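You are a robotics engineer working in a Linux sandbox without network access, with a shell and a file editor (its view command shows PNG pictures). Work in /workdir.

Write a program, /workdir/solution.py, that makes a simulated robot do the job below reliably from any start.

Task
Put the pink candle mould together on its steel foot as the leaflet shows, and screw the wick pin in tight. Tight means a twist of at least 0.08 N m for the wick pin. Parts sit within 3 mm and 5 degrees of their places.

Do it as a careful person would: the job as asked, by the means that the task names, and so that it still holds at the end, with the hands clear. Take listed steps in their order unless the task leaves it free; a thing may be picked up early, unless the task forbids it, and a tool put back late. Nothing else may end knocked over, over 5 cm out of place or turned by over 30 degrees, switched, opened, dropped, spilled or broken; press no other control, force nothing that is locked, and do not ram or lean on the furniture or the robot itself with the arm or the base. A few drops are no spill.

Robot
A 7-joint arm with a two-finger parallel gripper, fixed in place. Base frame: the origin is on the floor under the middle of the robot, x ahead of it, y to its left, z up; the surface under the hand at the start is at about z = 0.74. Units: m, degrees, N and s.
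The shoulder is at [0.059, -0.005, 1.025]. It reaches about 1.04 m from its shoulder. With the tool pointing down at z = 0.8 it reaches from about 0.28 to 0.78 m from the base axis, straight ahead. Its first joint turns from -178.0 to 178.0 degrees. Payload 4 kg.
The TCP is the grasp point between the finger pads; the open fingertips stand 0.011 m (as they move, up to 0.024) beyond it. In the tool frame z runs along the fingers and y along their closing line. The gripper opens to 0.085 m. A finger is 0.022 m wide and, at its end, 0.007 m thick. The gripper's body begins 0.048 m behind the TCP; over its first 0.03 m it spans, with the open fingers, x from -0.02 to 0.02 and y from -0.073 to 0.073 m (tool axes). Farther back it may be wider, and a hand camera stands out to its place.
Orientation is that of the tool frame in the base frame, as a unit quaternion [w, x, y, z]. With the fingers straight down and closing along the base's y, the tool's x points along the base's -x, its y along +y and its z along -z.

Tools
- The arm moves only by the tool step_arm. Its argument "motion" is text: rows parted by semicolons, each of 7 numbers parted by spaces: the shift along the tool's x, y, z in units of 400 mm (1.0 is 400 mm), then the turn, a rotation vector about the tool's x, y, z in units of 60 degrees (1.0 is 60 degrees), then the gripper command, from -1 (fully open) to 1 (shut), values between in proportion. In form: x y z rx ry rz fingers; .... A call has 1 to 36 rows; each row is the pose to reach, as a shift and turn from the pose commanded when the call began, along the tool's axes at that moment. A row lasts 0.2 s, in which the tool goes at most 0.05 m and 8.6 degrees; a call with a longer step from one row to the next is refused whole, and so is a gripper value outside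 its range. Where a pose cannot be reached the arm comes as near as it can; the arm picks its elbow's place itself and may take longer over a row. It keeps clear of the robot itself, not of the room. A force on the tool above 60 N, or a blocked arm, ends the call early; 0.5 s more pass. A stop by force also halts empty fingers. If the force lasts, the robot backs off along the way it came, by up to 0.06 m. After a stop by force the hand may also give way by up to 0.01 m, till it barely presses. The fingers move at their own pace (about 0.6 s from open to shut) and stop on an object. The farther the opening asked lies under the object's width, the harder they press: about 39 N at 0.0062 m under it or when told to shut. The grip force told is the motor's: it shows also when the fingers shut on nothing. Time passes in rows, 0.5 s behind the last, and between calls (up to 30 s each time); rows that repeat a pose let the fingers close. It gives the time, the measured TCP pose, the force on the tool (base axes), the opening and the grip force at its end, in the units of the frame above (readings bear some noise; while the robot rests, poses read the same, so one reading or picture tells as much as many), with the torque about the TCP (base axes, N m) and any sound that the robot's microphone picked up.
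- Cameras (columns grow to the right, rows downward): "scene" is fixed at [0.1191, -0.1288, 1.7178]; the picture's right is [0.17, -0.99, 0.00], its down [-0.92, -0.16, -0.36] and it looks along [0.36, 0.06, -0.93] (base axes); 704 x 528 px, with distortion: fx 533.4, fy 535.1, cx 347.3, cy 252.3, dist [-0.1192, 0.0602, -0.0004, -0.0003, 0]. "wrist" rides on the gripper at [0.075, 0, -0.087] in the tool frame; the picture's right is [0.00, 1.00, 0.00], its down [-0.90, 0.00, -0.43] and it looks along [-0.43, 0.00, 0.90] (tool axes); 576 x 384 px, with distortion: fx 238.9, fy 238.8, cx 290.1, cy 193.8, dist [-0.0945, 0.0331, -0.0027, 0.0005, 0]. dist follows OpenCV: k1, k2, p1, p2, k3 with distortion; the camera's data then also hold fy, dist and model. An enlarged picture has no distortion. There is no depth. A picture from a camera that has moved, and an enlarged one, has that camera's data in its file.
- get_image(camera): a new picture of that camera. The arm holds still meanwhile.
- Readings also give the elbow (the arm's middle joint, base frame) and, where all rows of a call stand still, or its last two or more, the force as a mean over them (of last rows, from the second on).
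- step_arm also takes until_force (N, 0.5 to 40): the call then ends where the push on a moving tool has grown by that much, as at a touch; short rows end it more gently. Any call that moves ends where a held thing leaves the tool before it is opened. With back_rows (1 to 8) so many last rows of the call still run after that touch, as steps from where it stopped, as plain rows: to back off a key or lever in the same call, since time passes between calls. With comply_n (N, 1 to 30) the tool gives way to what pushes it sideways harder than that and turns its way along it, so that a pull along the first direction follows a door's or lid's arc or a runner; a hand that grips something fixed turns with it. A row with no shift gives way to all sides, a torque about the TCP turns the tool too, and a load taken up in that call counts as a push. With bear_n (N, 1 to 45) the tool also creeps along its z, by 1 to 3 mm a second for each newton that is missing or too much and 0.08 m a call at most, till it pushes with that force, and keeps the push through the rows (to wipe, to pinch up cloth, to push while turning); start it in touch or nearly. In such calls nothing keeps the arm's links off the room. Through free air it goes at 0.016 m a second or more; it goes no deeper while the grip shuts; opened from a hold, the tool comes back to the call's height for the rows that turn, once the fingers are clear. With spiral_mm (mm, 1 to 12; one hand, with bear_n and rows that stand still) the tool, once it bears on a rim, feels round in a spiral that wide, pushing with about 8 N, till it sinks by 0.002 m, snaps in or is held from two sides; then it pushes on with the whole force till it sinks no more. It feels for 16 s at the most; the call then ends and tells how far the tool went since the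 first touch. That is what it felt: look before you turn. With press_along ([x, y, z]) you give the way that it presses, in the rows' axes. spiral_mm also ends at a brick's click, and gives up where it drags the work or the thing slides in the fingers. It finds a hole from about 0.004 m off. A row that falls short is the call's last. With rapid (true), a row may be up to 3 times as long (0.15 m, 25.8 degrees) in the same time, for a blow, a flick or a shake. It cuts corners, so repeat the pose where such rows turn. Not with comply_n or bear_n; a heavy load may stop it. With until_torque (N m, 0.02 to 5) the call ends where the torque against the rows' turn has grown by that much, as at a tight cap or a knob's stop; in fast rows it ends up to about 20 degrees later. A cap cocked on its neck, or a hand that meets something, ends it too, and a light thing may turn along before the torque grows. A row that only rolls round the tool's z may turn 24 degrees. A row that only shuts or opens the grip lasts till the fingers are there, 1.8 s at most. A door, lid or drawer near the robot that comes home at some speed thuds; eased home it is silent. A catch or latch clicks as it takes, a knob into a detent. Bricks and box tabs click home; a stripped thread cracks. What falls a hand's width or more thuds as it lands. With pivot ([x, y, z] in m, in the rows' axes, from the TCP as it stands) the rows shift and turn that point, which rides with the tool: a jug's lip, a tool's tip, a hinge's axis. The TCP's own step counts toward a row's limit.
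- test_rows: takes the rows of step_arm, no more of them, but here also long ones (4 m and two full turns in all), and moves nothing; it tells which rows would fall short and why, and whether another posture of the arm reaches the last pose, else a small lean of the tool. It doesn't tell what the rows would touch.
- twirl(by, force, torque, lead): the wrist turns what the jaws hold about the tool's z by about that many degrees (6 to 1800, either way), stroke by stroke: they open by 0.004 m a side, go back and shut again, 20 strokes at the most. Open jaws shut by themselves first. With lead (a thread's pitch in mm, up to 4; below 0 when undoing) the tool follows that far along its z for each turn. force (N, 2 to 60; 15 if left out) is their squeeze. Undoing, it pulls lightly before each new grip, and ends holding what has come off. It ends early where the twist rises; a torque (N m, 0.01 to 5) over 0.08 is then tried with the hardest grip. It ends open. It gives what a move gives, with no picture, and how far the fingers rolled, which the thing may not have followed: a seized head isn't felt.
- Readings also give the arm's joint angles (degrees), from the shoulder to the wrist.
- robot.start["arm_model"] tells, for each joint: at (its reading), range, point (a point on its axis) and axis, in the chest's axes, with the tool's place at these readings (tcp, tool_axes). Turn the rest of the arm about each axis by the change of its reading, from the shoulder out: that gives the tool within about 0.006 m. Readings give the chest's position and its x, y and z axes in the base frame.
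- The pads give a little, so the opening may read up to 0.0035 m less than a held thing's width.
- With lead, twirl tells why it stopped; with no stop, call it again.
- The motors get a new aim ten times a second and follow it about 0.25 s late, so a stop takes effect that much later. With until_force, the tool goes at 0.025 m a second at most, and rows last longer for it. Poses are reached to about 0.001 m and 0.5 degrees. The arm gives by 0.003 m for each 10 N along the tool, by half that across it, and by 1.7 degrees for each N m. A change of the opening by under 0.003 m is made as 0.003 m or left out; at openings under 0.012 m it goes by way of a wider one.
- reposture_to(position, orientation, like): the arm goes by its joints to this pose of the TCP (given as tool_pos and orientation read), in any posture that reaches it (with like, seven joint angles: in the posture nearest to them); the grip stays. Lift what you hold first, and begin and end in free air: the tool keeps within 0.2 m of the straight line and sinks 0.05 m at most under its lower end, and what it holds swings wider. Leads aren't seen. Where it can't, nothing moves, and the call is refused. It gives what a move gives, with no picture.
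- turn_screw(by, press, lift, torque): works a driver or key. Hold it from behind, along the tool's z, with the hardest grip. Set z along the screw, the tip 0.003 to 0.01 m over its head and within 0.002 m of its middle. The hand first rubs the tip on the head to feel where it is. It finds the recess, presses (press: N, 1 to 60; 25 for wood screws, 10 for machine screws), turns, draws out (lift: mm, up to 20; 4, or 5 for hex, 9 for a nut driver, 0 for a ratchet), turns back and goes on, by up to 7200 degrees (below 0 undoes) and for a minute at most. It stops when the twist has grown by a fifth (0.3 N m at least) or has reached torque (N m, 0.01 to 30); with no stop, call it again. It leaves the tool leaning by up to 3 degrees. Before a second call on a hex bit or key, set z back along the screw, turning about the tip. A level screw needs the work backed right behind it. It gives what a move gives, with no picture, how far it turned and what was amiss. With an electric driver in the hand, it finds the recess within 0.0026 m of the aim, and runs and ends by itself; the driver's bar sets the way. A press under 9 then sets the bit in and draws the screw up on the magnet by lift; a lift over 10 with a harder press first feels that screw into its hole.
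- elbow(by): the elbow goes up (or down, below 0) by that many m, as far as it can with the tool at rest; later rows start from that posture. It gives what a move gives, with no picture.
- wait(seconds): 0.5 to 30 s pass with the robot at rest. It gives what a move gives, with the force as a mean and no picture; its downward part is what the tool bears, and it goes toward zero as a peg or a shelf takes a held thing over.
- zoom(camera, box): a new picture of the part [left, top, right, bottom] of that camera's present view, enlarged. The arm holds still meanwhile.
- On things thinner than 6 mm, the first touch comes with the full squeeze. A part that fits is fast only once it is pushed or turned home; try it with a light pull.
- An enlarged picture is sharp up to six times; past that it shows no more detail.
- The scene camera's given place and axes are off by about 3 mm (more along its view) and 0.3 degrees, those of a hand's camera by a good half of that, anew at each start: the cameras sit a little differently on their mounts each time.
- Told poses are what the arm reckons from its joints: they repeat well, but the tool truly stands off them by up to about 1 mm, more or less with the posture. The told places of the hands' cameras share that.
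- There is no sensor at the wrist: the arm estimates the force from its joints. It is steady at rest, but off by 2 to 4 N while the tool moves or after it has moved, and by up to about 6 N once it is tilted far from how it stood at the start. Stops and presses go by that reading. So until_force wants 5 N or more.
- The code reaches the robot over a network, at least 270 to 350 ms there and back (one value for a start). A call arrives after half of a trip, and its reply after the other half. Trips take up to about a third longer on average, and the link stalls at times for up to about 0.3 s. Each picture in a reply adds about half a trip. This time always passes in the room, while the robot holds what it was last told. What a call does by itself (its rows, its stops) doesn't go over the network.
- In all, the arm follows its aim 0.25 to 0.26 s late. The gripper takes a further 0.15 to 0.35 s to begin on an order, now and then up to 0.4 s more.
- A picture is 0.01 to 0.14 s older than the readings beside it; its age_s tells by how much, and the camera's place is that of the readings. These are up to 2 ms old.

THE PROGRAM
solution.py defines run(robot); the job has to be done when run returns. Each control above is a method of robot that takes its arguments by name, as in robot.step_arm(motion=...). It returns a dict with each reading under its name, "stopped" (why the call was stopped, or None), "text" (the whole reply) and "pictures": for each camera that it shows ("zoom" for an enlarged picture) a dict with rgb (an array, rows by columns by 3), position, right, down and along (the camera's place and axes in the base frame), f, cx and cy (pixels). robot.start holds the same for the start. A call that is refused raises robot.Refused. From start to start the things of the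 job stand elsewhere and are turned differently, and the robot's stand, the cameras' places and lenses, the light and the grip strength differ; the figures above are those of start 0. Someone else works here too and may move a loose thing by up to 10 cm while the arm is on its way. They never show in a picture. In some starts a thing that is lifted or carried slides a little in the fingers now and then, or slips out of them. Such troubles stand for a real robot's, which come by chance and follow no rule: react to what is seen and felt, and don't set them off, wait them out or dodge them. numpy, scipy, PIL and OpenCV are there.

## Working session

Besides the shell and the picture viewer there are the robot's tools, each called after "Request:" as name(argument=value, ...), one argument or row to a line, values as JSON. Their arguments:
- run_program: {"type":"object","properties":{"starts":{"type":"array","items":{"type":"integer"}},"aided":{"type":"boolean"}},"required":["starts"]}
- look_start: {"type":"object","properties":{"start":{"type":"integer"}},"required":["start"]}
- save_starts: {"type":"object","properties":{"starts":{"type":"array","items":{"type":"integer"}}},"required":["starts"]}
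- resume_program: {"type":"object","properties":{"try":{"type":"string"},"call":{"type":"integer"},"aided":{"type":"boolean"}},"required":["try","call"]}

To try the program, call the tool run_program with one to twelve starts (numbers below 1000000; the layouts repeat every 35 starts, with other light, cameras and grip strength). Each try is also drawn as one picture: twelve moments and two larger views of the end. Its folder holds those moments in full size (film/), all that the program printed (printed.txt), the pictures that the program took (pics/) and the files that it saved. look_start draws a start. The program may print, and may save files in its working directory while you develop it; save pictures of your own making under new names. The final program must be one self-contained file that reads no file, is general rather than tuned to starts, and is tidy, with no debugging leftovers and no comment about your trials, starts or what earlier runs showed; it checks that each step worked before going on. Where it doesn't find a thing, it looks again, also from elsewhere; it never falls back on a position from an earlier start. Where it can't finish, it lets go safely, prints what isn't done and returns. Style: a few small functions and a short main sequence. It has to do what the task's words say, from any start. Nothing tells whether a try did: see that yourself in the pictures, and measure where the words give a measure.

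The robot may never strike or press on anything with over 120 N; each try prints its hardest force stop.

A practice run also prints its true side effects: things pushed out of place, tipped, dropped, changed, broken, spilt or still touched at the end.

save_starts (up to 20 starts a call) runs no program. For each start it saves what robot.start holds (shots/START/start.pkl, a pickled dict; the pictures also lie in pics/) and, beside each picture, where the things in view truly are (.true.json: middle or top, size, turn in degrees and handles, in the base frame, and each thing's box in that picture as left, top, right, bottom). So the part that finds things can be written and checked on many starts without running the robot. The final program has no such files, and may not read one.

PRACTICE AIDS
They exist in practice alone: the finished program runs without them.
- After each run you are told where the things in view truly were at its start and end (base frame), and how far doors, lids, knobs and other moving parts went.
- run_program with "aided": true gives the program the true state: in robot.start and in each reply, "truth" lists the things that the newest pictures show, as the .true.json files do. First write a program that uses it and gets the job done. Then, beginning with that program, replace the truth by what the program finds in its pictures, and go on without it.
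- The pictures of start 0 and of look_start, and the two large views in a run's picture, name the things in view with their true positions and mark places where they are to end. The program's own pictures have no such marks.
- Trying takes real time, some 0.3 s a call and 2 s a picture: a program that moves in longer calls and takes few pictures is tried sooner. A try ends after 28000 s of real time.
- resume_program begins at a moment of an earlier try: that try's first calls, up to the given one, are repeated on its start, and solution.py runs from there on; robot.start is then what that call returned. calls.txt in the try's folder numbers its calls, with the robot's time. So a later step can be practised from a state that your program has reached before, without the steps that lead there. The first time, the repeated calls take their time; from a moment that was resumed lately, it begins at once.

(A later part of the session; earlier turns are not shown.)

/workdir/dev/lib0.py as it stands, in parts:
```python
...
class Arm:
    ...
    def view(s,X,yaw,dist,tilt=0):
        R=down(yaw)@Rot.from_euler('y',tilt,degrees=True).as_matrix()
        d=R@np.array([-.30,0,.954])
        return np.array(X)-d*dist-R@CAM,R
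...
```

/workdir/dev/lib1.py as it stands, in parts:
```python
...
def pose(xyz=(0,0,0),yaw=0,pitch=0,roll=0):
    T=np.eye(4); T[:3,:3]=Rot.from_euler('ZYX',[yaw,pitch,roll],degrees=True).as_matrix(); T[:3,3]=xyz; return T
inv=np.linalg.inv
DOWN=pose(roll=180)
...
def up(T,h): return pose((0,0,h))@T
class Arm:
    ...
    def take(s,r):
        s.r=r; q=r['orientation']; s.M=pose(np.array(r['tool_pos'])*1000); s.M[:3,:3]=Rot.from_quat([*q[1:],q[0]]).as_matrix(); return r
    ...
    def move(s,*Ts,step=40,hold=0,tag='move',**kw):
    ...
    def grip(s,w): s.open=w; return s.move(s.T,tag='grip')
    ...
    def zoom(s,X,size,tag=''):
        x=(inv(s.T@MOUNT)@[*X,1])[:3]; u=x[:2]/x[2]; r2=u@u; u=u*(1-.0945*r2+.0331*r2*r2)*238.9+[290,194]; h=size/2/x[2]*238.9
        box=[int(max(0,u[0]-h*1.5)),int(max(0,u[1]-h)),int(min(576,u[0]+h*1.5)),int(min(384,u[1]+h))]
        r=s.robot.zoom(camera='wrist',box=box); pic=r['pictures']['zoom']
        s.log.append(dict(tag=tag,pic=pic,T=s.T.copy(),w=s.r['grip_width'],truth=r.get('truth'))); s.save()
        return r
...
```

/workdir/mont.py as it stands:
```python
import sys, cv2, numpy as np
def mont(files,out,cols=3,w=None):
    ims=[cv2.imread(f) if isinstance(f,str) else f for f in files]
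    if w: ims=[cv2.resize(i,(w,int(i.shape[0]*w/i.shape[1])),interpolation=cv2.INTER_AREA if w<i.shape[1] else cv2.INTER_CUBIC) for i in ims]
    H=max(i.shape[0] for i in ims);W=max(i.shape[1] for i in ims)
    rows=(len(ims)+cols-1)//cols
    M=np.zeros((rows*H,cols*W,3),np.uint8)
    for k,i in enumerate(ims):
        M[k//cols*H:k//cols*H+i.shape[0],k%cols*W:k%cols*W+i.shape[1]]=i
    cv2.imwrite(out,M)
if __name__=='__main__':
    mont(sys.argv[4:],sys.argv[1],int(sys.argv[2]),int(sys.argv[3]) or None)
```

View /tmp/a.png

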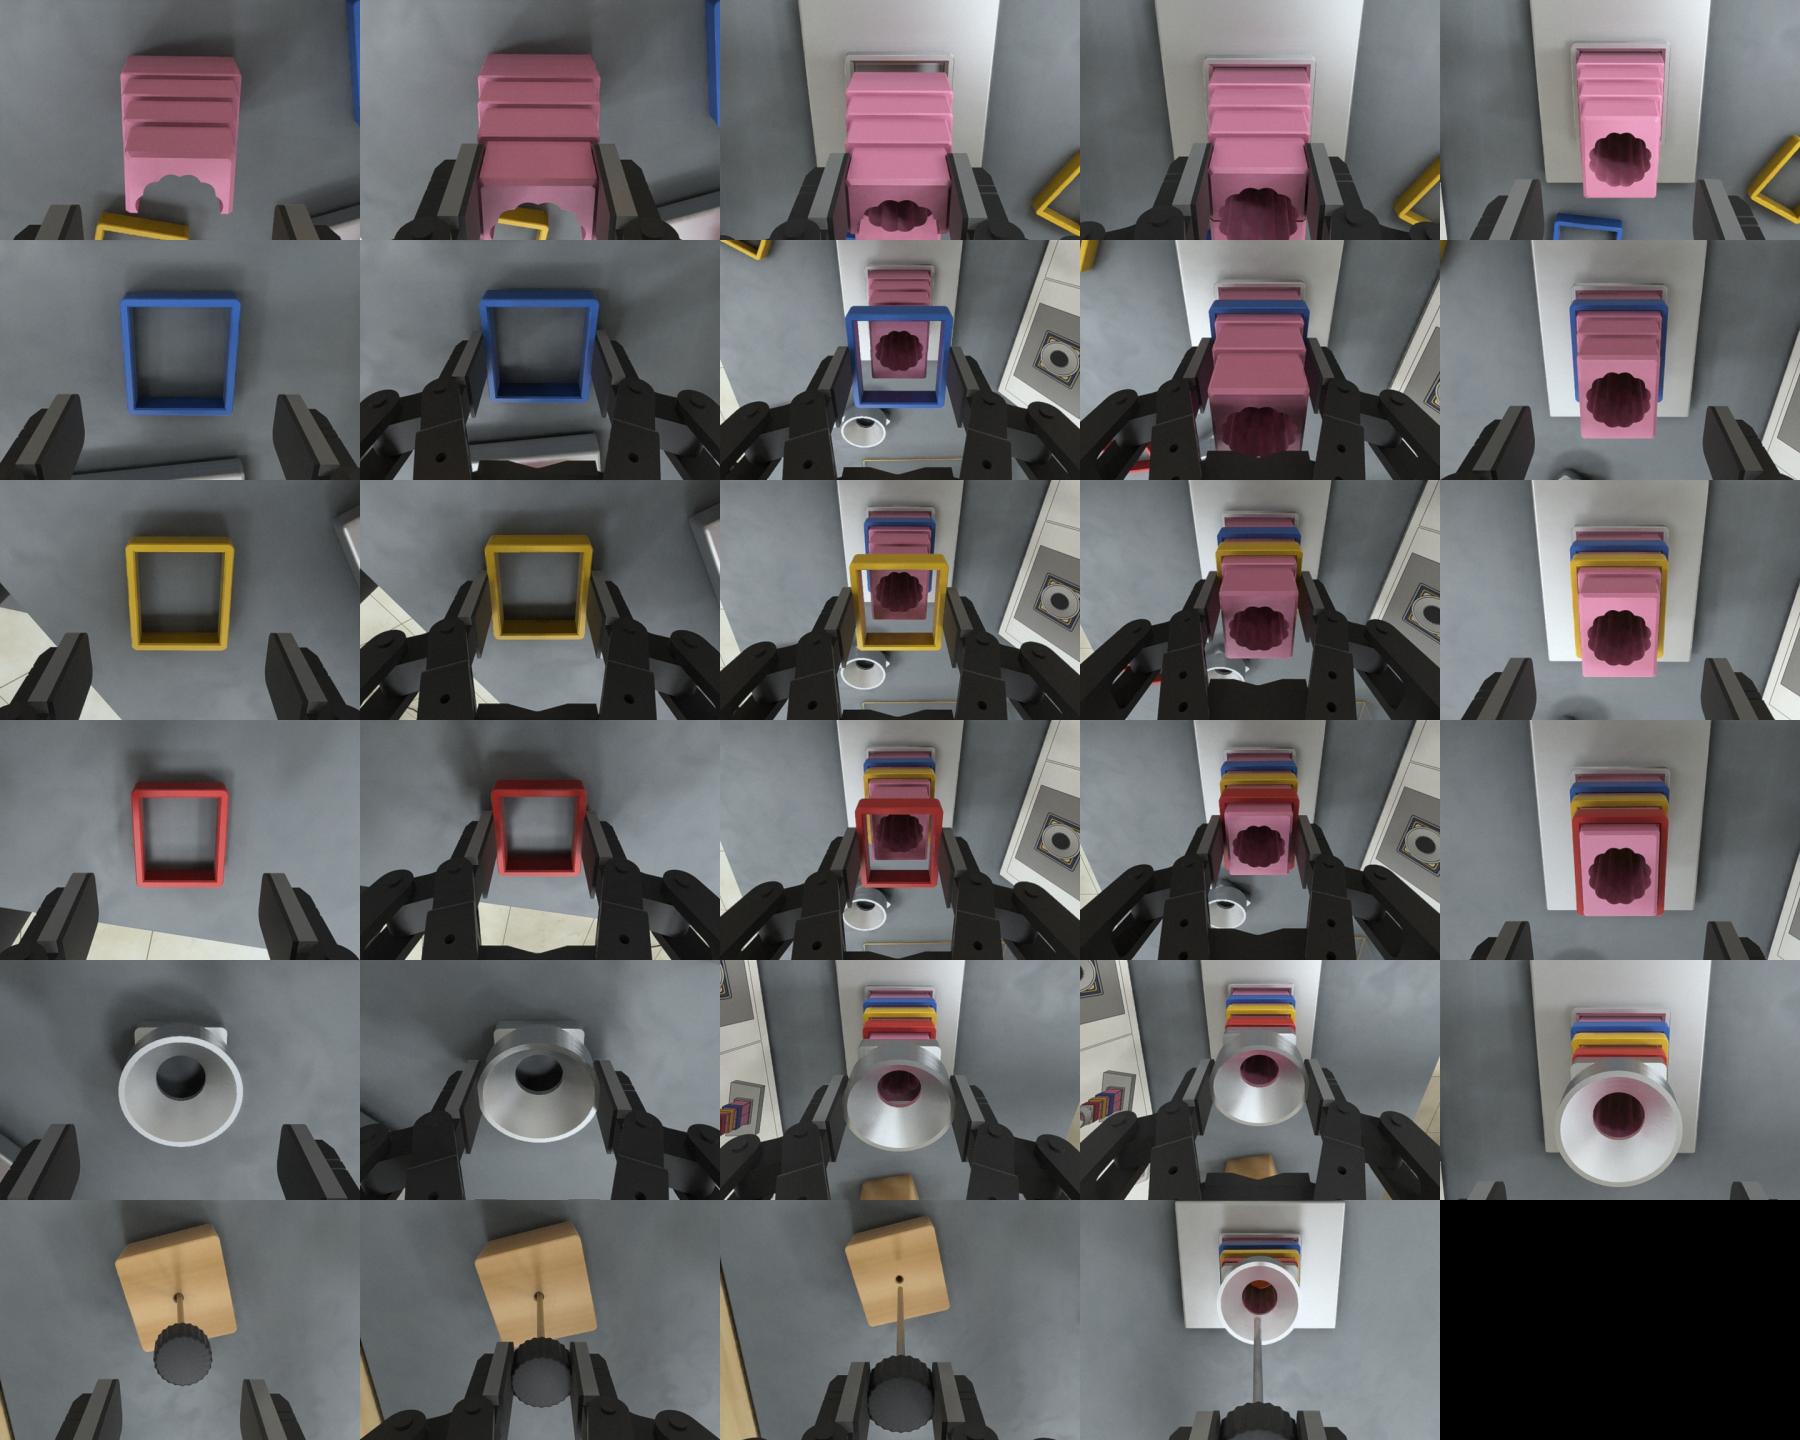

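```bash
cd /workdir; tail -3 runs/008_start0/calls.txt | cut -c1-200; cat dev/lib1.py - > solution.py <<'E'
def run(robot):
    st=robot.start
    r=robot.wait(seconds=.5); robot.start.update({k:v for k,v in r.items()})
    a=Arm(robot); a.open=0
    foot=pose((558.3,-135,740),-90); mould=foot@pose((0,0,16))
    Q=mould@pose((0,0,113+141+9),90)@DOWN; a.T=up(Q,20)
    def pin(tag):
        r=a.zoom((558,-135,880),130,tag); print([(t['name'],t['centre'],t['yaw'],t['tilt'],t['foot_top_z']) for t in r['truth'] if 'pin' in t['name'] or 'funnel' in t['name']])
    a.move(up(Q,-80),step=10,until_force=6); pin('in')
    a.move(up(Q,-120),step=2,until_force=6); pin('down')
    a.grip(40); pin('released')
    a.grip(0); pin('regripped')
    for k in range(3):
        r=a.take(robot.twirl(by=360,lead=1,torque=.12)); print(r['text']); a.T=a.M; pin('twirl')
E
```

```text
106 203.0 s step_arm
107 205.6 s step_arm
108 205.9 s zoom
```

Request:
resume_program(
  try="008_start0",
  call=108,
  aided=true,
)

```text
start 0: the program ran to its end; ended at 309 s after 15 calls; force stops 0; side effects: none; picture: runs/009_start0/film.png
truly, at the start (base frame, m): pink mould half middle [0.4, -0.163, 0.786], turned 120.0 degrees; pink mould half middle [0.482, 0.026, 0.786], turned 70.0 degrees; blue mould band middle [0.587, 0.006, 0.746], turned 82.0 degrees; yellow mould band middle [0.425, -0.062, 0.746], turned 59.0 degrees; red mould band middle [0.415, -0.31, 0.746], turned 11.0 degrees; mould funnel middle [0.514, -0.301, 0.754], turned -43.0 degrees; wick pin middle [0.57, 0.128, 0.82], turned 14.0 degrees; pin stand middle [0.569, 0.129, 0.767], turned -76.0 degrees
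truly, at the end (base frame, m): pink mould half middle [0.558, -0.12, 0.802], turned 90.0 degrees; pink mould half middle [0.558, -0.149, 0.802], turned -90.0 degrees; blue mould band middle [0.558, -0.135, 0.792], turned 90.0 degrees; yellow mould band middle [0.558, -0.135, 0.812], turned 90.0 degrees; red mould band middle [0.558, -0.135, 0.832], turned 90.0 degrees; mould funnel middle [0.558, -0.135, 0.854], turned -90.0 degrees; wick pin middle [0.558, -0.135, 0.83], turned 14.0 degrees; steel mould foot middle [0.558, -0.135, 0.757], turned -90.0 degrees; leaflet middle [0.793, -0.055, 0.873], turned -95.0 degrees; pin stand middle [0.569, 0.128, 0.767], turned -76.0 degrees; clear ribboned lid middle [0.61, -0.462, 0.767], turned 1.0 degrees; orange hexagon wax melt middle [0.453, -0.5, 0.751], turned -73.0 degrees
756, 0.848]), ('mould funnel', [0.558, -0.135, 0.854], -90.0, 0, [0.84, 0.868]), ('wick pin', [0.558, -0.135, 0.832], 15.0, 0, [0.761, 0.902]), ('pin stand', [0.569, 0.128, 0.767], -76.0, 0, [0.74, 0.795])]
t: 243.3
tool_pos: [0.5581, -0.1352, 0.9115]
orientation: [0.003, 0.001, 1.0, 0.002]
force: [1.0, -0.1, -0.2]
mean force: [0.93, -0.12, -0.3]
torque: [0.06, 0.26, 0.14]
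grip_width: 0.0381
finger_force: 0.1
joint angles: [12.1, 40.7, 48.3, 85.3, -32.0, 68.1, -138.8]
elbow: [0.3329, 0.0509, 1.3409]
chest position: [0.0002, 0.0, 1.0248]
chest axes: [[1.0, 0.0, 0.0], [0.0, 1.0, 0.0], [0.0, 0.0, 1.0]]
fingers rolled: 360.0
strokes: 3
[('pink mould half', [0.558, -0.12, 0.802], 90.0, 0, [0.756, 0.848]), ('pink mould half', [0.558, -0.149, 0.802], -90.0, 0, [0.756, 0.848]), ('mould funnel', [0.558, -0.135, 0.854], -90.0, 0, [0.84, 0.868]), ('wick pin', [0.558, -0.135, 0.831], 15.0, 0, [0.76, 0.901]), ('pin stand', [0.569, 0.128, 0.767], -76.0, 0, [0.74, 0.795])]
t: 276.1
tool_pos: [0.5576, -0.1343, 0.9106]
orientation: [0.007, 0.003, 1.0, -0.002]
force: [1.0, -1.2, 1.4]
mean force: [1.05, -1.06, 1.28]
torque: [0.22, 0.26, 0.07]
grip_width: 0.0381
finger_force: 0.0
joint angles: [12.0, 40.0, 47.1, 86.1, -31.1, 66.7, -139.8]
elbow: [0.3301, 0.0499, 1.344]
chest position: [0.0002, 0.0, 1.0248]
chest axes: [[1.0, 0.0, 0.0], [0.0, 1.0, 0.0], [0.0, 0.0, 1.0]]
fingers rolled: 360.0
strokes: 3
[('pink mould half', [0.558, -0.12, 0.802], 90.0, 0, [0.756, 0.848]), ('pink mould half', [0.558, -0.149, 0.802], -90.0, 0, [0.756, 0.848]), ('mould funnel', [0.558, -0.135, 0.854], -90.0, 0, [0.84, 0.868]), ('wick pin', [0.558, -0.135, 0.83], 14.0, 0, [0.76, 0.901]), ('pin stand', [0.569, 0.128, 0.767], -76.0, 0, [0.74, 0.795])]
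t: 308.6
tool_pos: [0.5582, -0.1347, 0.9098]
orientation: [0.004, 0.004, 1.0, -0.009]
force: [1.4, -0.3, 0.1]
mean force: [1.37, -0.41, 0.1]
torque: [0.24, 0.28, 0.15]
grip_width: 0.0381
finger_force: 0.1
joint angles: [12.3, 40.1, 46.9, 86.0, -30.2, 66.3, -140.8]
elbow: [0.3299, 0.0512, 1.3442]
chest position: [0.0002, 0.0, 1.0248]
chest axes: [[1.0, 0.0, 0.0], [0.0, 1.0, 0.0], [0.0, 0.0, 1.0]]
fingers rolled: 360.0
strokes: 3
[('pink mould half', [0.558, -0.12, 0.802], 90.0, 0, [0.756, 0.848]), ('pink mould half', [0.558, -0.149, 0.802], -90.0, 0, [0.756, 0.848]), ('mould funnel', [0.558, -0.135, 0.854], -90.0, 0, [0.84, 0.868]), ('wick pin', [0.558, -0.135, 0.83], 14.0, 0, [0.759, 0.9]), ('pin stand', [0.569, 0.128, 0.767], -76.0, 0, [0.74, 0.795])]
```

```bash
cd /workdir; head -9 runs/009_start0/printed.txt | sed -e "s/('pink[^)]*), //g" | cut -c1-260; python3 - <<'E'
import pickle,cv2,sys
sys.path.insert(0,'.')
from mont import mont
L=pickle.load(open(f'runs/009_start0/log.pkl','rb'))
mont([l['pic']['rgb'][:,:,::-1].copy() for l in L[:6]],'/tmp/a.png',3,500)
E
cat dev/lib1.py - > solution.py <<'E'
def run(robot):
    r=robot.wait(seconds=.5); robot.start.update({k:v for k,v in r.items()})
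    a=Arm(robot); a.open=0
    def pin(tag):
        r=a.zoom((558,-135,880),130,tag); print([(t['name'],t['centre'],t['yaw'],t['tilt'],t['foot_top_z']) for t in r['truth'] if 'wick' in t['name'] ])
    for k in range(6):
        r=a.take(robot.twirl(by=360,lead=1,torque=.12)); print({k:v for k,v in r.items() if k not in('text','elbow','chest position','chest axes','joint angles','orientation')}); a.T=a.M; pin('twirl')
        if r['stopped']: print(r['text']); break
E
```

```text
move t 212.1 [ 558.3 -135.   939. ] -> [ 0.3  0.1 -0.4] [ 0.   0.1 -0. ] F [1.3, -0.5, 1.2] w 0.0252 38.5  
[('mould funnel', [0.558, -0.135, 0.854], -90.0, 0, [0.84, 0.868]), ('wick pin', [0.557, -0.134, 0.859], 15.0, 1, [0.788, 0.929]), ('pin stand', [0.569, 0.128, 0.767], -76.0, 0, [0.74, 0.795])]
move t 216.4 [ 558.3 -135.   899. ] -> [ 0.5 -0.2 12.9] [-0.2 -0.1  0. ] F [1.3, -0.9, 1.5] w 0.0252 38.9 stopped in row 16: the force on the tool changed by as much  
[('mould funnel', [0.558, -0.135, 0.854], -90.0, 0, [0.84, 0.868]), ('wick pin', [0.558, -0.135, 0.832], 15.0, 0, [0.761, 0.902]), ('pin stand', [0.569, 0.128, 0.767], -76.0, 0, [0.74, 0.795])]
grip t 218.2 [ 558.3 -135.   911.9] -> [ 0.5 -0.2  0. ] [-0.2 -0.  -0.1] F [1.0, -1.1, 1.1] w 0.0399 0.0  
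[('mould funnel', [0.558, -0.135, 0.854], -90.0, 0, [0.84, 0.868]), ('wick pin', [0.558, -0.135, 0.832], 15.0, 0, [0.761, 0.902]), ('pin stand', [0.569, 0.128, 0.767], -76.0, 0, [0.74, 0.795])]
grip t 220.1 [ 558.3 -135.   911.9] -> [ 0.5 -0.1  0. ] [-0.2 -0.  -0.1] F [1.0, -0.9, 1.2] w 0.0252 38.4  
[('mould funnel', [0.558, -0.135, 0.854], -90.0, 0, [0.84, 0.868]), ('wick pin', [0.558, -0.135, 0.832], 15.0, 0, [0.761, 0.902]), ('pin stand', [0.569, 0.128, 0.767], -76.0, 0, [0.74, 0.795])]
t: 243.3
```

View /tmp/a.png

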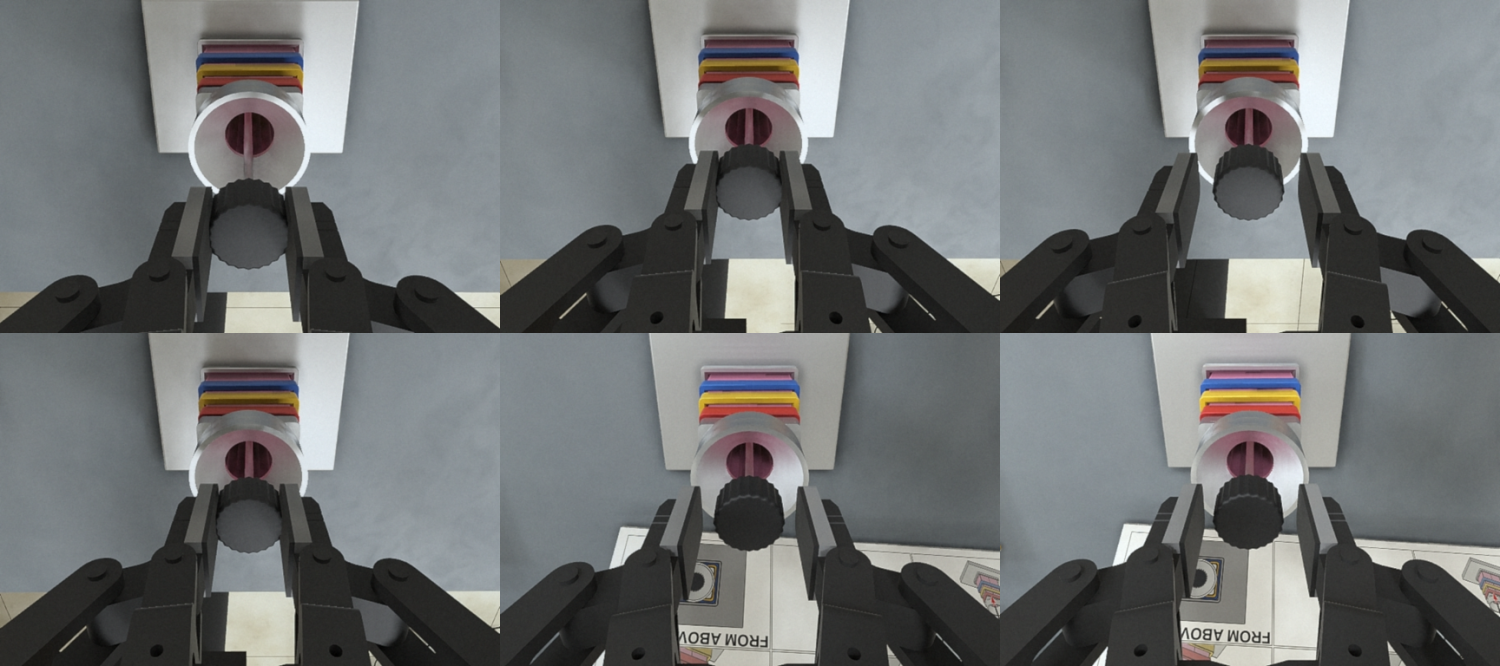

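```bash
cd /workdir; tail -18 runs/009_start0/calls.txt
```

```text
106 203.0 s step_arm
107 205.6 s step_arm
108 205.9 s zoom
109 207.3 s wait
110 212.1 s step_arm
111 212.4 s zoom
112 216.4 s step_arm
113 216.7 s zoom
114 218.2 s step_arm
115 218.5 s zoom
116 220.1 s step_arm
117 220.4 s zoom
118 243.3 s twirl
119 243.6 s zoom
120 276.1 s twirl
121 276.4 s zoom
122 308.6 s twirl
123 308.9 s zoom
```

Request:
resume_program(
  try="009_start0",
  call=123,
  aided=true,
)

```text
start 0: the program ran to its end; ended at 415 s after 7 calls; force stops 0; side effects: none; picture: runs/010_start0/film.png
truly, at the start (base frame, m): pink mould half middle [0.4, -0.163, 0.786], turned 120.0 degrees; pink mould half middle [0.482, 0.026, 0.786], turned 70.0 degrees; blue mould band middle [0.587, 0.006, 0.746], turned 82.0 degrees; yellow mould band middle [0.425, -0.062, 0.746], turned 59.0 degrees; red mould band middle [0.415, -0.31, 0.746], turned 11.0 degrees; mould funnel middle [0.514, -0.301, 0.754], turned -43.0 degrees; wick pin middle [0.57, 0.128, 0.82], turned 14.0 degrees; pin stand middle [0.569, 0.129, 0.767], turned -76.0 degrees
truly, at the end (base frame, m): pink mould half middle [0.558, -0.12, 0.802], turned 90.0 degrees; pink mould half middle [0.558, -0.149, 0.802], turned -90.0 degrees; blue mould band middle [0.558, -0.135, 0.792], turned 90.0 degrees; yellow mould band middle [0.558, -0.135, 0.812], turned 90.0 degrees; red mould band middle [0.558, -0.135, 0.832], turned 90.0 degrees; mould funnel middle [0.558, -0.135, 0.854], turned -90.0 degrees; wick pin middle [0.558, -0.135, 0.828], turned 20.0 degrees; steel mould foot middle [0.558, -0.135, 0.757], turned -90.0 degrees; leaflet middle [0.793, -0.055, 0.873], turned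 -95.0 degrees; pin stand middle [0.569, 0.128, 0.767], turned -76.0 degrees; clear ribboned lid middle [0.61, -0.462, 0.767], turned 1.0 degrees; orange hexagon wax melt middle [0.453, -0.5, 0.751], turned -73.0 degrees
0, -1.0, -0.9], 'mean force': [0.1, -0.92, -0.91], 'torque': [0.28, 0.16, 0.09], 'grip_width': 0.0381, 'finger_force': 0.0, 'fingers rolled': 323.0, 'strokes': 4, 'truth': [{'name': 'pink mould half', 'centre': [0.558, -0.12, 0.802], 'size': [0.029, 0.05, 0.092], 'yaw': 90.0, 'tilt': 0, 'foot_top_z': [0.756, 0.848]}, {'name': 'pink mould half', 'centre': [0.558, -0.149, 0.802], 'size': [0.029, 0.05, 0.092], 'yaw': -90.0, 'tilt': 0, 'foot_top_z': [0.756, 0.848]}, {'name': 'blue mould band', 'centre': [0.558, -0.135, 0.792], 'size': [0.062, 0.054, 0.012], 'yaw': 90.0, 'tilt': 0, 'foot_top_z': [0.786, 0.798]}, {'name': 'yellow mould band', 'centre': [0.558, -0.135, 0.812], 'size': [0.057, 0.049, 0.012], 'yaw': 90.0, 'tilt': 0, 'foot_top_z': [0.806, 0.818]}, {'name': 'red mould band', 'centre': [0.558, -0.135, 0.832], 'size': [0.052, 0.044, 0.012], 'yaw': 90.0, 'tilt': 0, 'foot_top_z': [0.826, 0.838]}, {'name': 'mould funnel', 'centre': [0.558, -0.135, 0.854], 'size': [0.054, 0.054, 0.028], 'yaw': -90.0, 'tilt': 0, 'foot_top_z': [0.84, 0.868]}, {'name': 'wick pin', 'centre': [0.558, -0.135, 0.828], 'size': [0.026, 0.026, 0.141], 'yaw': 20.0, 'tilt': 0, 'foot_top_z': [0.757, 0.898]}, {'name': 'steel mould foot', 'centre': [0.558, -0.135, 0.757], 'size': [0.14, 0.11, 0.034], 'yaw': -90.0, 'tilt': 0, 'foot_top_z': [0.74, 0.774]}, {'name': 'leaflet', 'centre': [0.793, -0.055, 0.873], 'size': [0.42, 0.193, 0.265], 'yaw': -95.0, 'tilt': 0, 'foot_top_z': [0.74, 1.005]}, {'name': 'pin stand', 'centre': [0.569, 0.128, 0.767], 'size': [0.07, 0.07, 0.055], 'yaw': -76.0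, 'tilt': 0, 'foot_top_z': [0.74, 0.795]}, {'name': 'clear ribboned lid', 'centre': [0.61, -0.462, 0.767], 'size': [0.212, 0.146, 0.054], 'yaw': 1.0, 'tilt': 0, 'foot_top_z': [0.74, 0.794]}, {'name': 'orange hexagon wax melt', 'centre': [0.453, -0.5, 0.751], 'size': [0.039, 0.034, 0.022], 'yaw': -73.0, 'tilt': 0, 'foot_top_z': [0.74, 0.762]}], 'pictures': {}}
[('wick pin', [0.558, -0.135, 0.828], 20.0, 0, [0.757, 0.898])]
t: 414.4
tool_pos: [0.5578, -0.1354, 0.909]
orientation: [-0.003, -0.541, 0.841, -0.009]
force: [0.0, -1.0, -0.9]
mean force: [0.1, -0.92, -0.91]
torque: [0.28, 0.16, 0.09]
grip_width: 0.0381
finger_force: 0.0
joint angles: [3.1, 36.3, 29.7, 85.5, -18.3, 62.4, -84.4]
elbow: [0.312, 0.007, 1.3621]
chest position: [0.0002, 0.0, 1.0248]
chest axes: [[1.0, 0.0, 0.0], [0.0, 1.0, 0.0], [0.0, 0.0, 1.0]]
fingers rolled: 323.0
strokes: 4
stopped: the twist at the wrist rose to the torque asked for
```

```bash
cd /workdir; tail -3 runs/010_start0/calls.txt; cat dev/lib1.py - > solution.py <<'E'
def run(robot):
    r=robot.wait(seconds=.5); robot.start.update({k:v for k,v in r.items()})
    a=Arm(robot); a.open=0
    for tq in (.12,.12,.16,.2,.3,.5,.8):
        r=a.take(robot.twirl(by=120,lead=.7,torque=tq)); print(tq,{k:v for k,v in r.items() if k not in('text','elbow','chest position','chest axes','joint angles','orientation','truth','pictures','force','mean force','finger_force','grip_width')}); a.T=a.M
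        r=robot.zoom(camera='wrist',box=[200,100,400,300]); print([(t['centre'],t['yaw'],t['tilt']) for t in r['truth'] if 'wick' in t['name'] or 'foot' in t['name']])
E
```

```text
128 374.7 s zoom
129 414.4 s twirl
130 414.6 s zoom
```

Request:
resume_program(
  try="010_start0",
  call=130,
  aided=true,
)

```text
start 0: the program ran to its end; ended at 519 s after 15 calls; force stops 0; side effects: none; picture: runs/011_start0/film.png
truly, at the start (base frame, m): pink mould half middle [0.4, -0.163, 0.786], turned 120.0 degrees; pink mould half middle [0.482, 0.026, 0.786], turned 70.0 degrees; blue mould band middle [0.587, 0.006, 0.746], turned 82.0 degrees; yellow mould band middle [0.425, -0.062, 0.746], turned 59.0 degrees; red mould band middle [0.415, -0.31, 0.746], turned 11.0 degrees; mould funnel middle [0.514, -0.301, 0.754], turned -43.0 degrees; wick pin middle [0.57, 0.128, 0.82], turned 14.0 degrees; pin stand middle [0.569, 0.129, 0.767], turned -76.0 degrees
truly, at the end (base frame, m): pink mould half middle [0.558, -0.12, 0.802], turned 90.0 degrees; pink mould half middle [0.558, -0.149, 0.802], turned -90.0 degrees; blue mould band middle [0.558, -0.135, 0.792], turned 90.0 degrees; yellow mould band middle [0.558, -0.135, 0.812], turned 90.0 degrees; red mould band middle [0.558, -0.135, 0.832], turned 90.0 degrees; mould funnel middle [0.558, -0.135, 0.854], turned -90.0 degrees; wick pin middle [0.558, -0.135, 0.827], turned 15.0 degrees; steel mould foot middle [0.558, -0.135, 0.757], turned -90.0 degrees; leaflet middle [0.793, -0.055, 0.873], turned -95.0 degrees; pin stand middle [0.569, 0.128, 0.767], turned -76.0 degrees; clear ribboned lid middle [0.61, -0.462, 0.767], turned 1.0 degrees; orange hexagon wax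 melt middle [0.453, -0.5, 0.751], turned -73.0 degrees
0.12 {'stopped': 'the twist at the wrist rose to the torque asked for', 't': 427.6, 'tool_pos': [0.5575, -0.1357, 0.9092], 'torque': [0.2, 0.3, -0.04], 'fingers rolled': 1.0, 'strokes': 2}
[([0.558, -0.135, 0.828], 18.0, 0), ([0.558, -0.135, 0.757], -90.0, 0)]
0.12 {'stopped': 'the twist at the wrist rose to the torque asked for', 't': 439.7, 'tool_pos': [0.5578, -0.1353, 0.9093], 'torque': [-0.04, 0.15, 0.05], 'fingers rolled': 2.0, 'strokes': 2}
[([0.558, -0.135, 0.828], 18.0, 0), ([0.558, -0.135, 0.757], -90.0, 0)]
0.16 {'stopped': 'the twist at the wrist rose to the torque asked for', 't': 451.9, 'tool_pos': [0.5575, -0.1355, 0.9096], 'torque': [0.05, 0.14, -0.03], 'fingers rolled': 2.0, 'strokes': 2}
[([0.558, -0.135, 0.827], 15.0, 0), ([0.558, -0.135, 0.757], -90.0, 0)]
0.2 {'stopped': 'the twist at the wrist rose to the torque asked for', 't': 464.6, 'tool_pos': [0.5575, -0.1355, 0.9097], 'torque': [0.16, 0.12, 0.2], 'fingers rolled': 2.0, 'strokes': 2}
[([0.558, -0.135, 0.827], 15.0, 0), ([0.558, -0.135, 0.757], -90.0, 0)]
0.3 {'stopped': 'the twist at the wrist rose to the torque asked for', 't': 477.9, 'tool_pos': [0.5576, -0.1352, 0.9098], 'torque': [0.06, 0.22, 0.2], 'fingers rolled': 7.0, 'strokes': 2}
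[([0.558, -0.135, 0.828], 18.0, 0), ([0.558, -0.135, 0.757], -90.0, 0)]
0.5 {'stopped': None, 't': 494.6, 'tool_pos': [0.5573, -0.1346, 0.91], 'torque': [0.35, 0.23, 0.06], 'fingers rolled': 120.0, 'strokes': 2}
[([0.558, -0.135, 0.827], 15.0, 0), ([0.558, -0.135, 0.757], -90.0, 0)]
0.8 {'stopped': None, 't': 518.4, 'tool_pos': [0.5588, -0.1348, 0.9106], 'torque': [0.05, 0.06, 0.06], 'fingers rolled': 120.0, 'strokes': 2}
[([0.558, -0.135, 0.827], 15.0, 0), ([0.558, -0.135, 0.757], -90.0, 0)]
```

```bash
cd /workdir; python3 - <<'E'
import json,glob,collections
S=collections.defaultdict(set)
for f in glob.glob('shots/*/pics/*.true.json'):
    for t in json.load(open(f))['things']: S[t['name']].add(tuple(t['size']))
for k,v in S.items(): print(k,list(v)[:4])
E
mkdir -p src; cat > src/a_vision.py <<'E'
"""Put the split candle mould together on its steel foot and screw the wick pin in.

Every part has an edge model that is fitted to the wrist camera's pictures: on the
table before it is taken, in the hand before it is set in, and on the mould afterwards.
Lengths are in mm, angles in degrees, and poses are 4 x 4 matrices in the base frame.
"""
import cv2
import numpy as np
from numpy.linalg import inv, norm
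from scipy.spatial import ConvexHull
from scipy.spatial.transform import Rotation


# ---------------------------------------------------------------- geometry

def pose(x=0, y=0, z=0, yaw=0, pitch=0, roll=0):
    T = np.eye(4)
    T[:3, :3] = Rotation.from_euler("ZYX", [yaw, pitch, roll], degrees=True).as_matrix()
    T[:3, 3] = x, y, z
    return T


def from_vector(v):
    """The pose for a shift and a rotation vector."""
    T = pose(*v[:3])
    T[:3, :3] = Rotation.from_rotvec(v[3:], degrees=True).as_matrix()
    return T


def to_vector(T):
    return np.r_[T[:3, 3], Rotation.from_matrix(T[:3, :3]).as_rotvec(degrees=True)]


def apply(T, points):
    return np.asarray(points) @ T[:3, :3].T + T[:3, 3]


def unit(v):
    return v / (norm(v, axis=-1, keepdims=True) + 1e-9)


# ---------------------------------------------------------------- shapes

class Shape:
    """Edge samples (point, direction, and the normal where a round side can only show
    as an outline) and the convex solids (planes) that the thing is made of."""

    def __init__(self, edges=(), solids=()):
        self.edges = np.reshape(edges, (-1, 3, 3))
        self.solids = list(solids)
        self.points = self.edges[:, 0]

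    def __add__(self, other):
        return Shape(np.vstack([self.edges, other.edges]), self.solids + other.solids)

    def at(self, T):
        edges = self.edges @ T[:3, :3].T
        edges[:, 0] += T[:3, 3]
        return Shape(edges, [planes @ inv(T) for planes in self.solids])

    def hides(self, points, eye):
        hidden = np.zeros(len(points), bool)
        for planes in self.solids:
            height = points @ planes[:, :3].T + planes[:, 3] + 0.12
            rate = (eye - points) @ planes[:, :3].T + 1e-9
            enter = np.where(rate < 0, -height / rate, 0).max(1)
            hidden |= enter < np.where(rate > 0, -height / rate, 1).min(1)
        return hidden

    def clearance(self, points):
        return min((points @ planes[:, :3].T + planes[:, 3]).max(1).min() for planes in self.solids)


def rectangle(a, b, z):
    return np.array([(a, b, z), (-a, b, z), (-a, -b, z), (a, -b, z), (a, b, z)], float)


def bracket(a, b, z):
    """Three sides of a mould half, from the parting plane round its back."""
    return np.array([(0, b, z), (a - 1, b, z), (a, b - 1, z), (a, 1 - b, z), (a - 1, -b, z), (0, -b, z)], float)


def circle(r, z):
    t = np.linspace(0, 2 * np.pi, 25)
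    return np.c_[r * np.cos(t), r * np.sin(t), np.full(25, z)]


def line(corners, normal=(0, 0, 0)):
    edges = []
    for a, b in zip(np.array(corners[:-1], float), np.array(corners[1:], float)):
        n = int(norm(b - a) / 4 + 0.55)
        edges += [(a + (b - a) * (k + 0.5) / n, unit(b - a), normal) for k in range(n)]
    return Shape(edges)


def hull(points):
    return Shape(solids=[np.unique(ConvexHull(np.reshape(points, (-1, 3))).equations.round(6), axis=0)])


def block(*outlines, smooth=False):
    """A convex solid through outlines that lie one above another."""
    sides = [line(side, unit(side[0] * (1, 1, 0)) * smooth) for side in np.stack(outlines, 1)]
    return sum([line(outline) for outline in outlines] + sides, hull(outlines))


def ring(*outlines):
    """A ring whose cross-section has a corner on each of the outlines."""
    sections = np.stack(outlines, 1)
    pieces = [hull(sections[k:k + 2]) for k in range(len(sections) - 1)]
    return sum([line(outline) for outline in outlines] + pieces, Shape())


def half_shape():
    t = np.radians(np.arange(-90, 91, 15))
    r = 13.3 + 1.7 * abs(np.cos(6 * t))
    shape = line(np.c_[r * np.cos(t), r * np.sin(t), np.full(len(t), 92)])
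    shape += line([(0, 15, 0), (0, 15, 92)]) + line([(0, -15, 0), (0, -15, 92)])
    for a, b, z0, z1, c in ((29, 25, 0.6, 30, 0.8), (26.5, 22.5, 30, 50, 0.8),
                            (24, 20, 50, 70, 0.8), (21.5, 17.5, 70, 92, 1.5)):
        shape += block(bracket(a, b, z0), bracket(a, b, z1 - c), bracket(a - c, b - c, z1))
    return shape


def band_shape(a, b):
    section = (0, 0.5), (0, 11.5), (0.5, 12), (3.2, 12), (4, 11.2), (4, 0.8)
    return ring(*[rectangle(a - inset, b - inset, z) for inset, z in section])


FOOT = (block(rectangle(70, 55, 0), rectangle(70, 55, 15), rectangle(69, 54, 16))
        + ring(rectangle(34, 30, 16), rectangle(34, 30, 23.8), rectangle(31.5, 27.5, 24),
               rectangle(29.5, 25.5, 22), rectangle(29.5, 25.5, 16))
        + block(circle(12, 16), circle(11.8, 34), smooth=True))
HALF = half_shape()
FUNNEL = (block(rectangle(25, 21, 0), rectangle(25, 21, 10))
          + ring(circle(27, 10), circle(27, 28), circle(24.7, 28), circle(12, 10.5)))
PIN = block(circle(2, 0), circle(2, 125), smooth=True) + block(circle(12.7, 125), circle(12.7, 141), smooth=True)
STAND = block(rectangle(35, 35, 0), rectangle(35, 35, 55))


# ---------------------------------------------------------------- seeing

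# hue, its tolerance, least saturation
COLOURS = {"pink": (335, 16, 0.22), "blue": (220, 20, 0.42), "yellow": (47, 14, 0.5),
           "red": (0, 14, 0.45), "brass": (37, 16, 0.62), "wood": (35, 14, 0.3)}


class Picture:
    """An undistorted picture, its camera's pose, and the things that may block the view."""

    def __init__(self, data, camera, blockers=Shape()):
        self.camera, self.blockers = camera, blockers
        self.f, self.centre = data["f"], np.array([data["cx"], data["cy"]])
        rgb = cv2.GaussianBlur(data["rgb"].astype(np.float32) / 255, (0, 0), 0.7)
        self.image, self.hsv = np.sqrt(rgb), cv2.cvtColor(rgb, cv2.COLOR_RGB2HSV)
        self.size = np.array(rgb.shape[1::-1])
        self.faintest = max(0.008, 3 * np.median(norm(np.diff(self.image, axis=1), axis=2)))

    def project(self, points):
        p = apply(inv(self.camera), points)
        return self.f * p[..., :2] / np.maximum(p[..., 2:], 1) + self.centre

    def on_plane(self, pixels, z):
        rays = np.insert((pixels - self.centre) / self.f, 2, 1, axis=-1) @ self.camera[:3, :3].T
        return self.camera[:3, 3] + rays * (z - self.camera[2, 3]) / rays[..., 2:]

    def scale(self, point):
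        """Pixels for each mm at that point."""
        return self.f / apply(inv(self.camera), point)[2]

    def mask(self, colour):
        hue, tolerance, saturation = COLOURS[colour]
        h, s, v = cv2.split(self.hsv)
        return ((abs((h - hue + 180) % 360 - 180) < tolerance) & (s > saturation) & (v > 0.08)).astype(np.float32)

    def edges_of(self, shape, T):
        """The visible edge samples: points (shape's frame), pixels, and normals in the picture."""
        eye = apply(inv(T), self.camera[:3, 3])
        points, directions, normals = shape.edges.transpose(1, 0, 2)
        pixels = self.project(apply(T, points))
        along = self.project(apply(T, points + directions)) - pixels
        seen = (abs((unit(eye - points) * normals).sum(1)) < 0.135) & (abs(pixels - self.size / 2) < self.size / 2 - 4).all(1)
        seen &= norm(along, axis=1) > 0.25 * self.scale(T[:3, 3])
        seen[seen] = ~(shape + self.blockers.at(inv(T))).hides(points[seen], eye)
        return points[seen], pixels[seen], unit(along[seen, ::-1] * (-1, 1))

    def nearest_edges(self, pixels, normals, reach):
        """How far along each normal the picture's nearest clear edge lies (nan: none)."""
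        steps = np.arange(-2 * round(2 * reach) - 4, 2 * round(2 * reach) + 5) / 4
        rays = pixels[:, None] + steps[:, None] * normals[:, None]
        profile = np.mean([sample(self.image, rays + k * normals[:, None, ::-1] * (-1, 1)) for k in range(-2, 3)], 0)
        slope = norm(profile[:, 4:] - profile[:, :-4], axis=2)
        middle, steps = slope[:, 1:-1], steps[3:-3]
        peak = (middle >= slope[:, :-2]) & (middle > slope[:, 2:]) & (middle > self.faintest)
        merit = peak * np.sqrt(middle) * np.exp(-(steps / reach) ** 2)
        return np.where(peak.any(1), steps[merit.argmax(1)], np.nan)


def sample(image, pixels):
    return cv2.remap(image, pixels.astype(np.float32), None, cv2.INTER_LINEAR, borderMode=cv2.BORDER_REPLICATE)


def refine(picture, shape, guess, freedom, reaches=(3, 2, 1.3, 0.9, 0.6, 0.5)):
    """Fit the shape's edges to the picture's. freedom: how far it may shift and turn from
    the guess, in its own axes. Returns the pose and the share of its edges that were met."""
    state, share = np.zeros(6), 0
    scale = picture.scale(apply(guess, shape.points.mean(0)))
    for reach in reaches:
        reach = max(reach * scale, 1.5)
        points, pixels, normals = picture.edges_of(shape, guess @ from_vector(state))
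        if len(points) < 15:
            return guess, 0
        error = picture.nearest_edges(pixels, normals, reach)
        moved = [picture.project(apply(guess @ from_vector(state + d), points)) for d in 0.01 * np.eye(6)]
        slopes = ((moved - pixels) * normals).sum(2).T / 0.01
        met, error, step = np.isfinite(error), np.nan_to_num(error), np.zeros(6)
        prior = 1 / np.square(freedom, dtype=float)
        for _ in range(4):
            weight = met / (1 + (3 * (error - slopes @ step) / reach) ** 2) / reach ** 2
            step = np.linalg.solve(slopes.T * weight @ slopes + np.diag(prior), slopes.T * weight @ error - prior * state)
        state += step
        share = np.mean(met & (abs(error - slopes @ step) < 0.6 * reach))
    return guess @ from_vector(state), share
E
cat > dev/t1.py <<'E'
import sys,pickle,time; sys.path[:0]=['/workdir','/workdir/src']
from a_vision import *
from mont import mont
np.set_printoptions(precision=2,suppress=True,linewidth=160)
def camof(p,d=(0,0,0,0,0,0)):
    C=pose(*np.array(p['position'])*1000); C[:3,:3]=Rotation.from_matrix(np.array([p['right'],p['down'],p['along']]).T).as_matrix(); return C@from_vector(np.array(d,float))
def draw(pic,shape,T,s=2,im=None):
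    if im is None: im=cv2.resize((pic.image[...,::-1]**2*255).astype(np.uint8),None,fx=s,fy=s,interpolation=cv2.INTER_CUBIC)
    P,u,n=pic.edges_of(shape,T)
    if len(P):
      e=pic.nearest_edges(u,n,max(1.5,.5*pic.scale(T[:3,3])))
      for a,o in zip(u,e): cv2.circle(im,tuple(np.round(((a+.5)*s-.5)*8).astype(int)),int(5*s),(0,255,0) if abs(o)<1 else (0,0,255),-1,cv2.LINE_AA,3)
    return im
def load(r): return pickle.load(open(f'/workdir/runs/{r}/log.pkl','rb'))
def yawof(T): return np.degrees(np.arctan2(T[1,0],T[0,0]))
MOUNT=pose(75,0,-87.7)@pose(pitch=-25.5)@pose(yaw=90)
E
cat > /tmp/t.py <<'E'
from t1 import *
L=load('008_start0'); d=(.9,.2,-2.9,0,0,0)
D={l['tag']:l for l in L}
M=np.mean([to_vector(inv(l['T'])@camof(l['pic'])) for l in L if 'pre' in l['tag'] or 'hover' in l['tag']],0); print(M,to_vector(MOUNT))
ims=[]
for tag,shape,T in (('half1 pre',HALF,pose(407.4,-175.5,740,119.6)),('blue pre',band_shape(31,27),pose(587,6,740,82)),('funnel pre',FUNNEL,pose(514,-301,740,-42.7)),('pin pre',PIN,pose(569,129.5,749.5)@pose(pitch=1,roll=1.2))):
    pic=Picture(D[tag]['pic'],camof(D[tag]['pic'],d)); t=time.time()
    F,s=refine(pic,shape,T,[20,20,20,3,3,20]); print(tag,to_vector(inv(T)@F),s,time.time()-t,pic.faintest)
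    ims.append(draw(pic,shape,F)[:,200:950])
L=load('006_start0')
for l in L:
    if l['tag'] in('foot90','steel mould foot'):
        pic=Picture(l['pic'],camof(l['pic'],d)); T=pose(558.3,-135,740,-90)
        F,s=refine(pic,FOOT,T,[20,20,20,.1,.1,20]); print(l['tag'],to_vector(inv(T)@F),s); ims.append(draw(pic,FOOT,F)[:,200:950])
mont(ims,'/tmp/a.png',3,640)
E
PYTHONPATH=dev python3 /tmp/t.py
```

```text
pink mould half [(0.029, 0.05, 0.092)]
blue mould band [(0.062, 0.054, 0.012)]
yellow mould band [(0.057, 0.049, 0.012)]
red mould band [(0.052, 0.044, 0.012)]
mould funnel [(0.054, 0.054, 0.028)]
wick pin [(0.026, 0.026, 0.141)]
pin stand [(0.07, 0.07, 0.055)]
steel mould foot [(0.14, 0.11, 0.034)]
orange hexagon wax melt [(0.039, 0.034, 0.022)]
purple triangle wax melt [(0.038, 0.033, 0.022)]
clear ribboned lid [(0.212, 0.146, 0.054)]
yellow star wax melt [(0.039, 0.037, 0.022)]Traceback (most recent call last):
  File "/tmp/t.py", line 1, in <module>
    from t1 import *
  File "/workdir/dev/t1.py", line 2, in <module>
    from a_vision import *
  File "/workdir/src/a_vision.py", line 7, in <module>
    import cv2
ModuleNotFoundError: No module named 'cv2'
```

View /tmp/a.png

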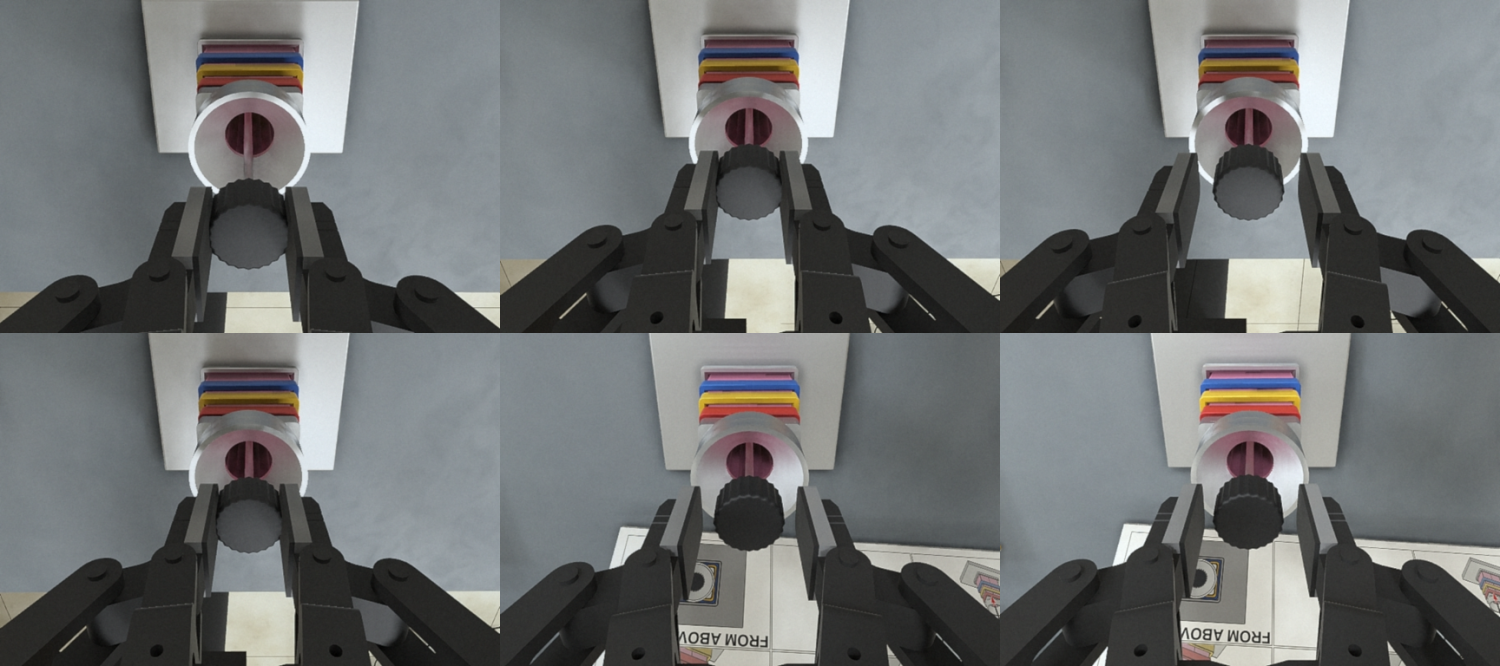

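```bash
cd /workdir; echo $PYTHONPATH; cp /tmp/t.py dev/t.py; python3 dev/t.py
```

```text
[ 75.11   0.03 -87.66 -19.97 -19.93  88.31] [ 75.     0.   -87.7  -20.   -20.    88.38]
half1 pre [-0.16  0.05  0.22 -0.02  0.17  0.26] 0.8915254237288136 0.01790642738342285 0.008625436
blue pre [ 0.28 -0.8   0.32 -0.32 -0.02  0.04] 0.8602941176470589 0.014829158782958984 0.00996731
funnel pre [ 0.63  0.18  0.22 -0.17  0.51 -0.01] 0.7383720930232558 0.017554044723510742 0.009297222
pin pre [ 3.04  0.33 -3.6   0.42 -1.99 -0.73] 0.7724867724867724 0.010834932327270508 0.009037267
steel mould foot [ 0.35  1.29 -0.23  0.03 -0.   -0.12] 0.677257525083612
foot90 [ 0.55  0.4  -0.96  0.02 -0.   -0.08] 0.6558219178082192
```

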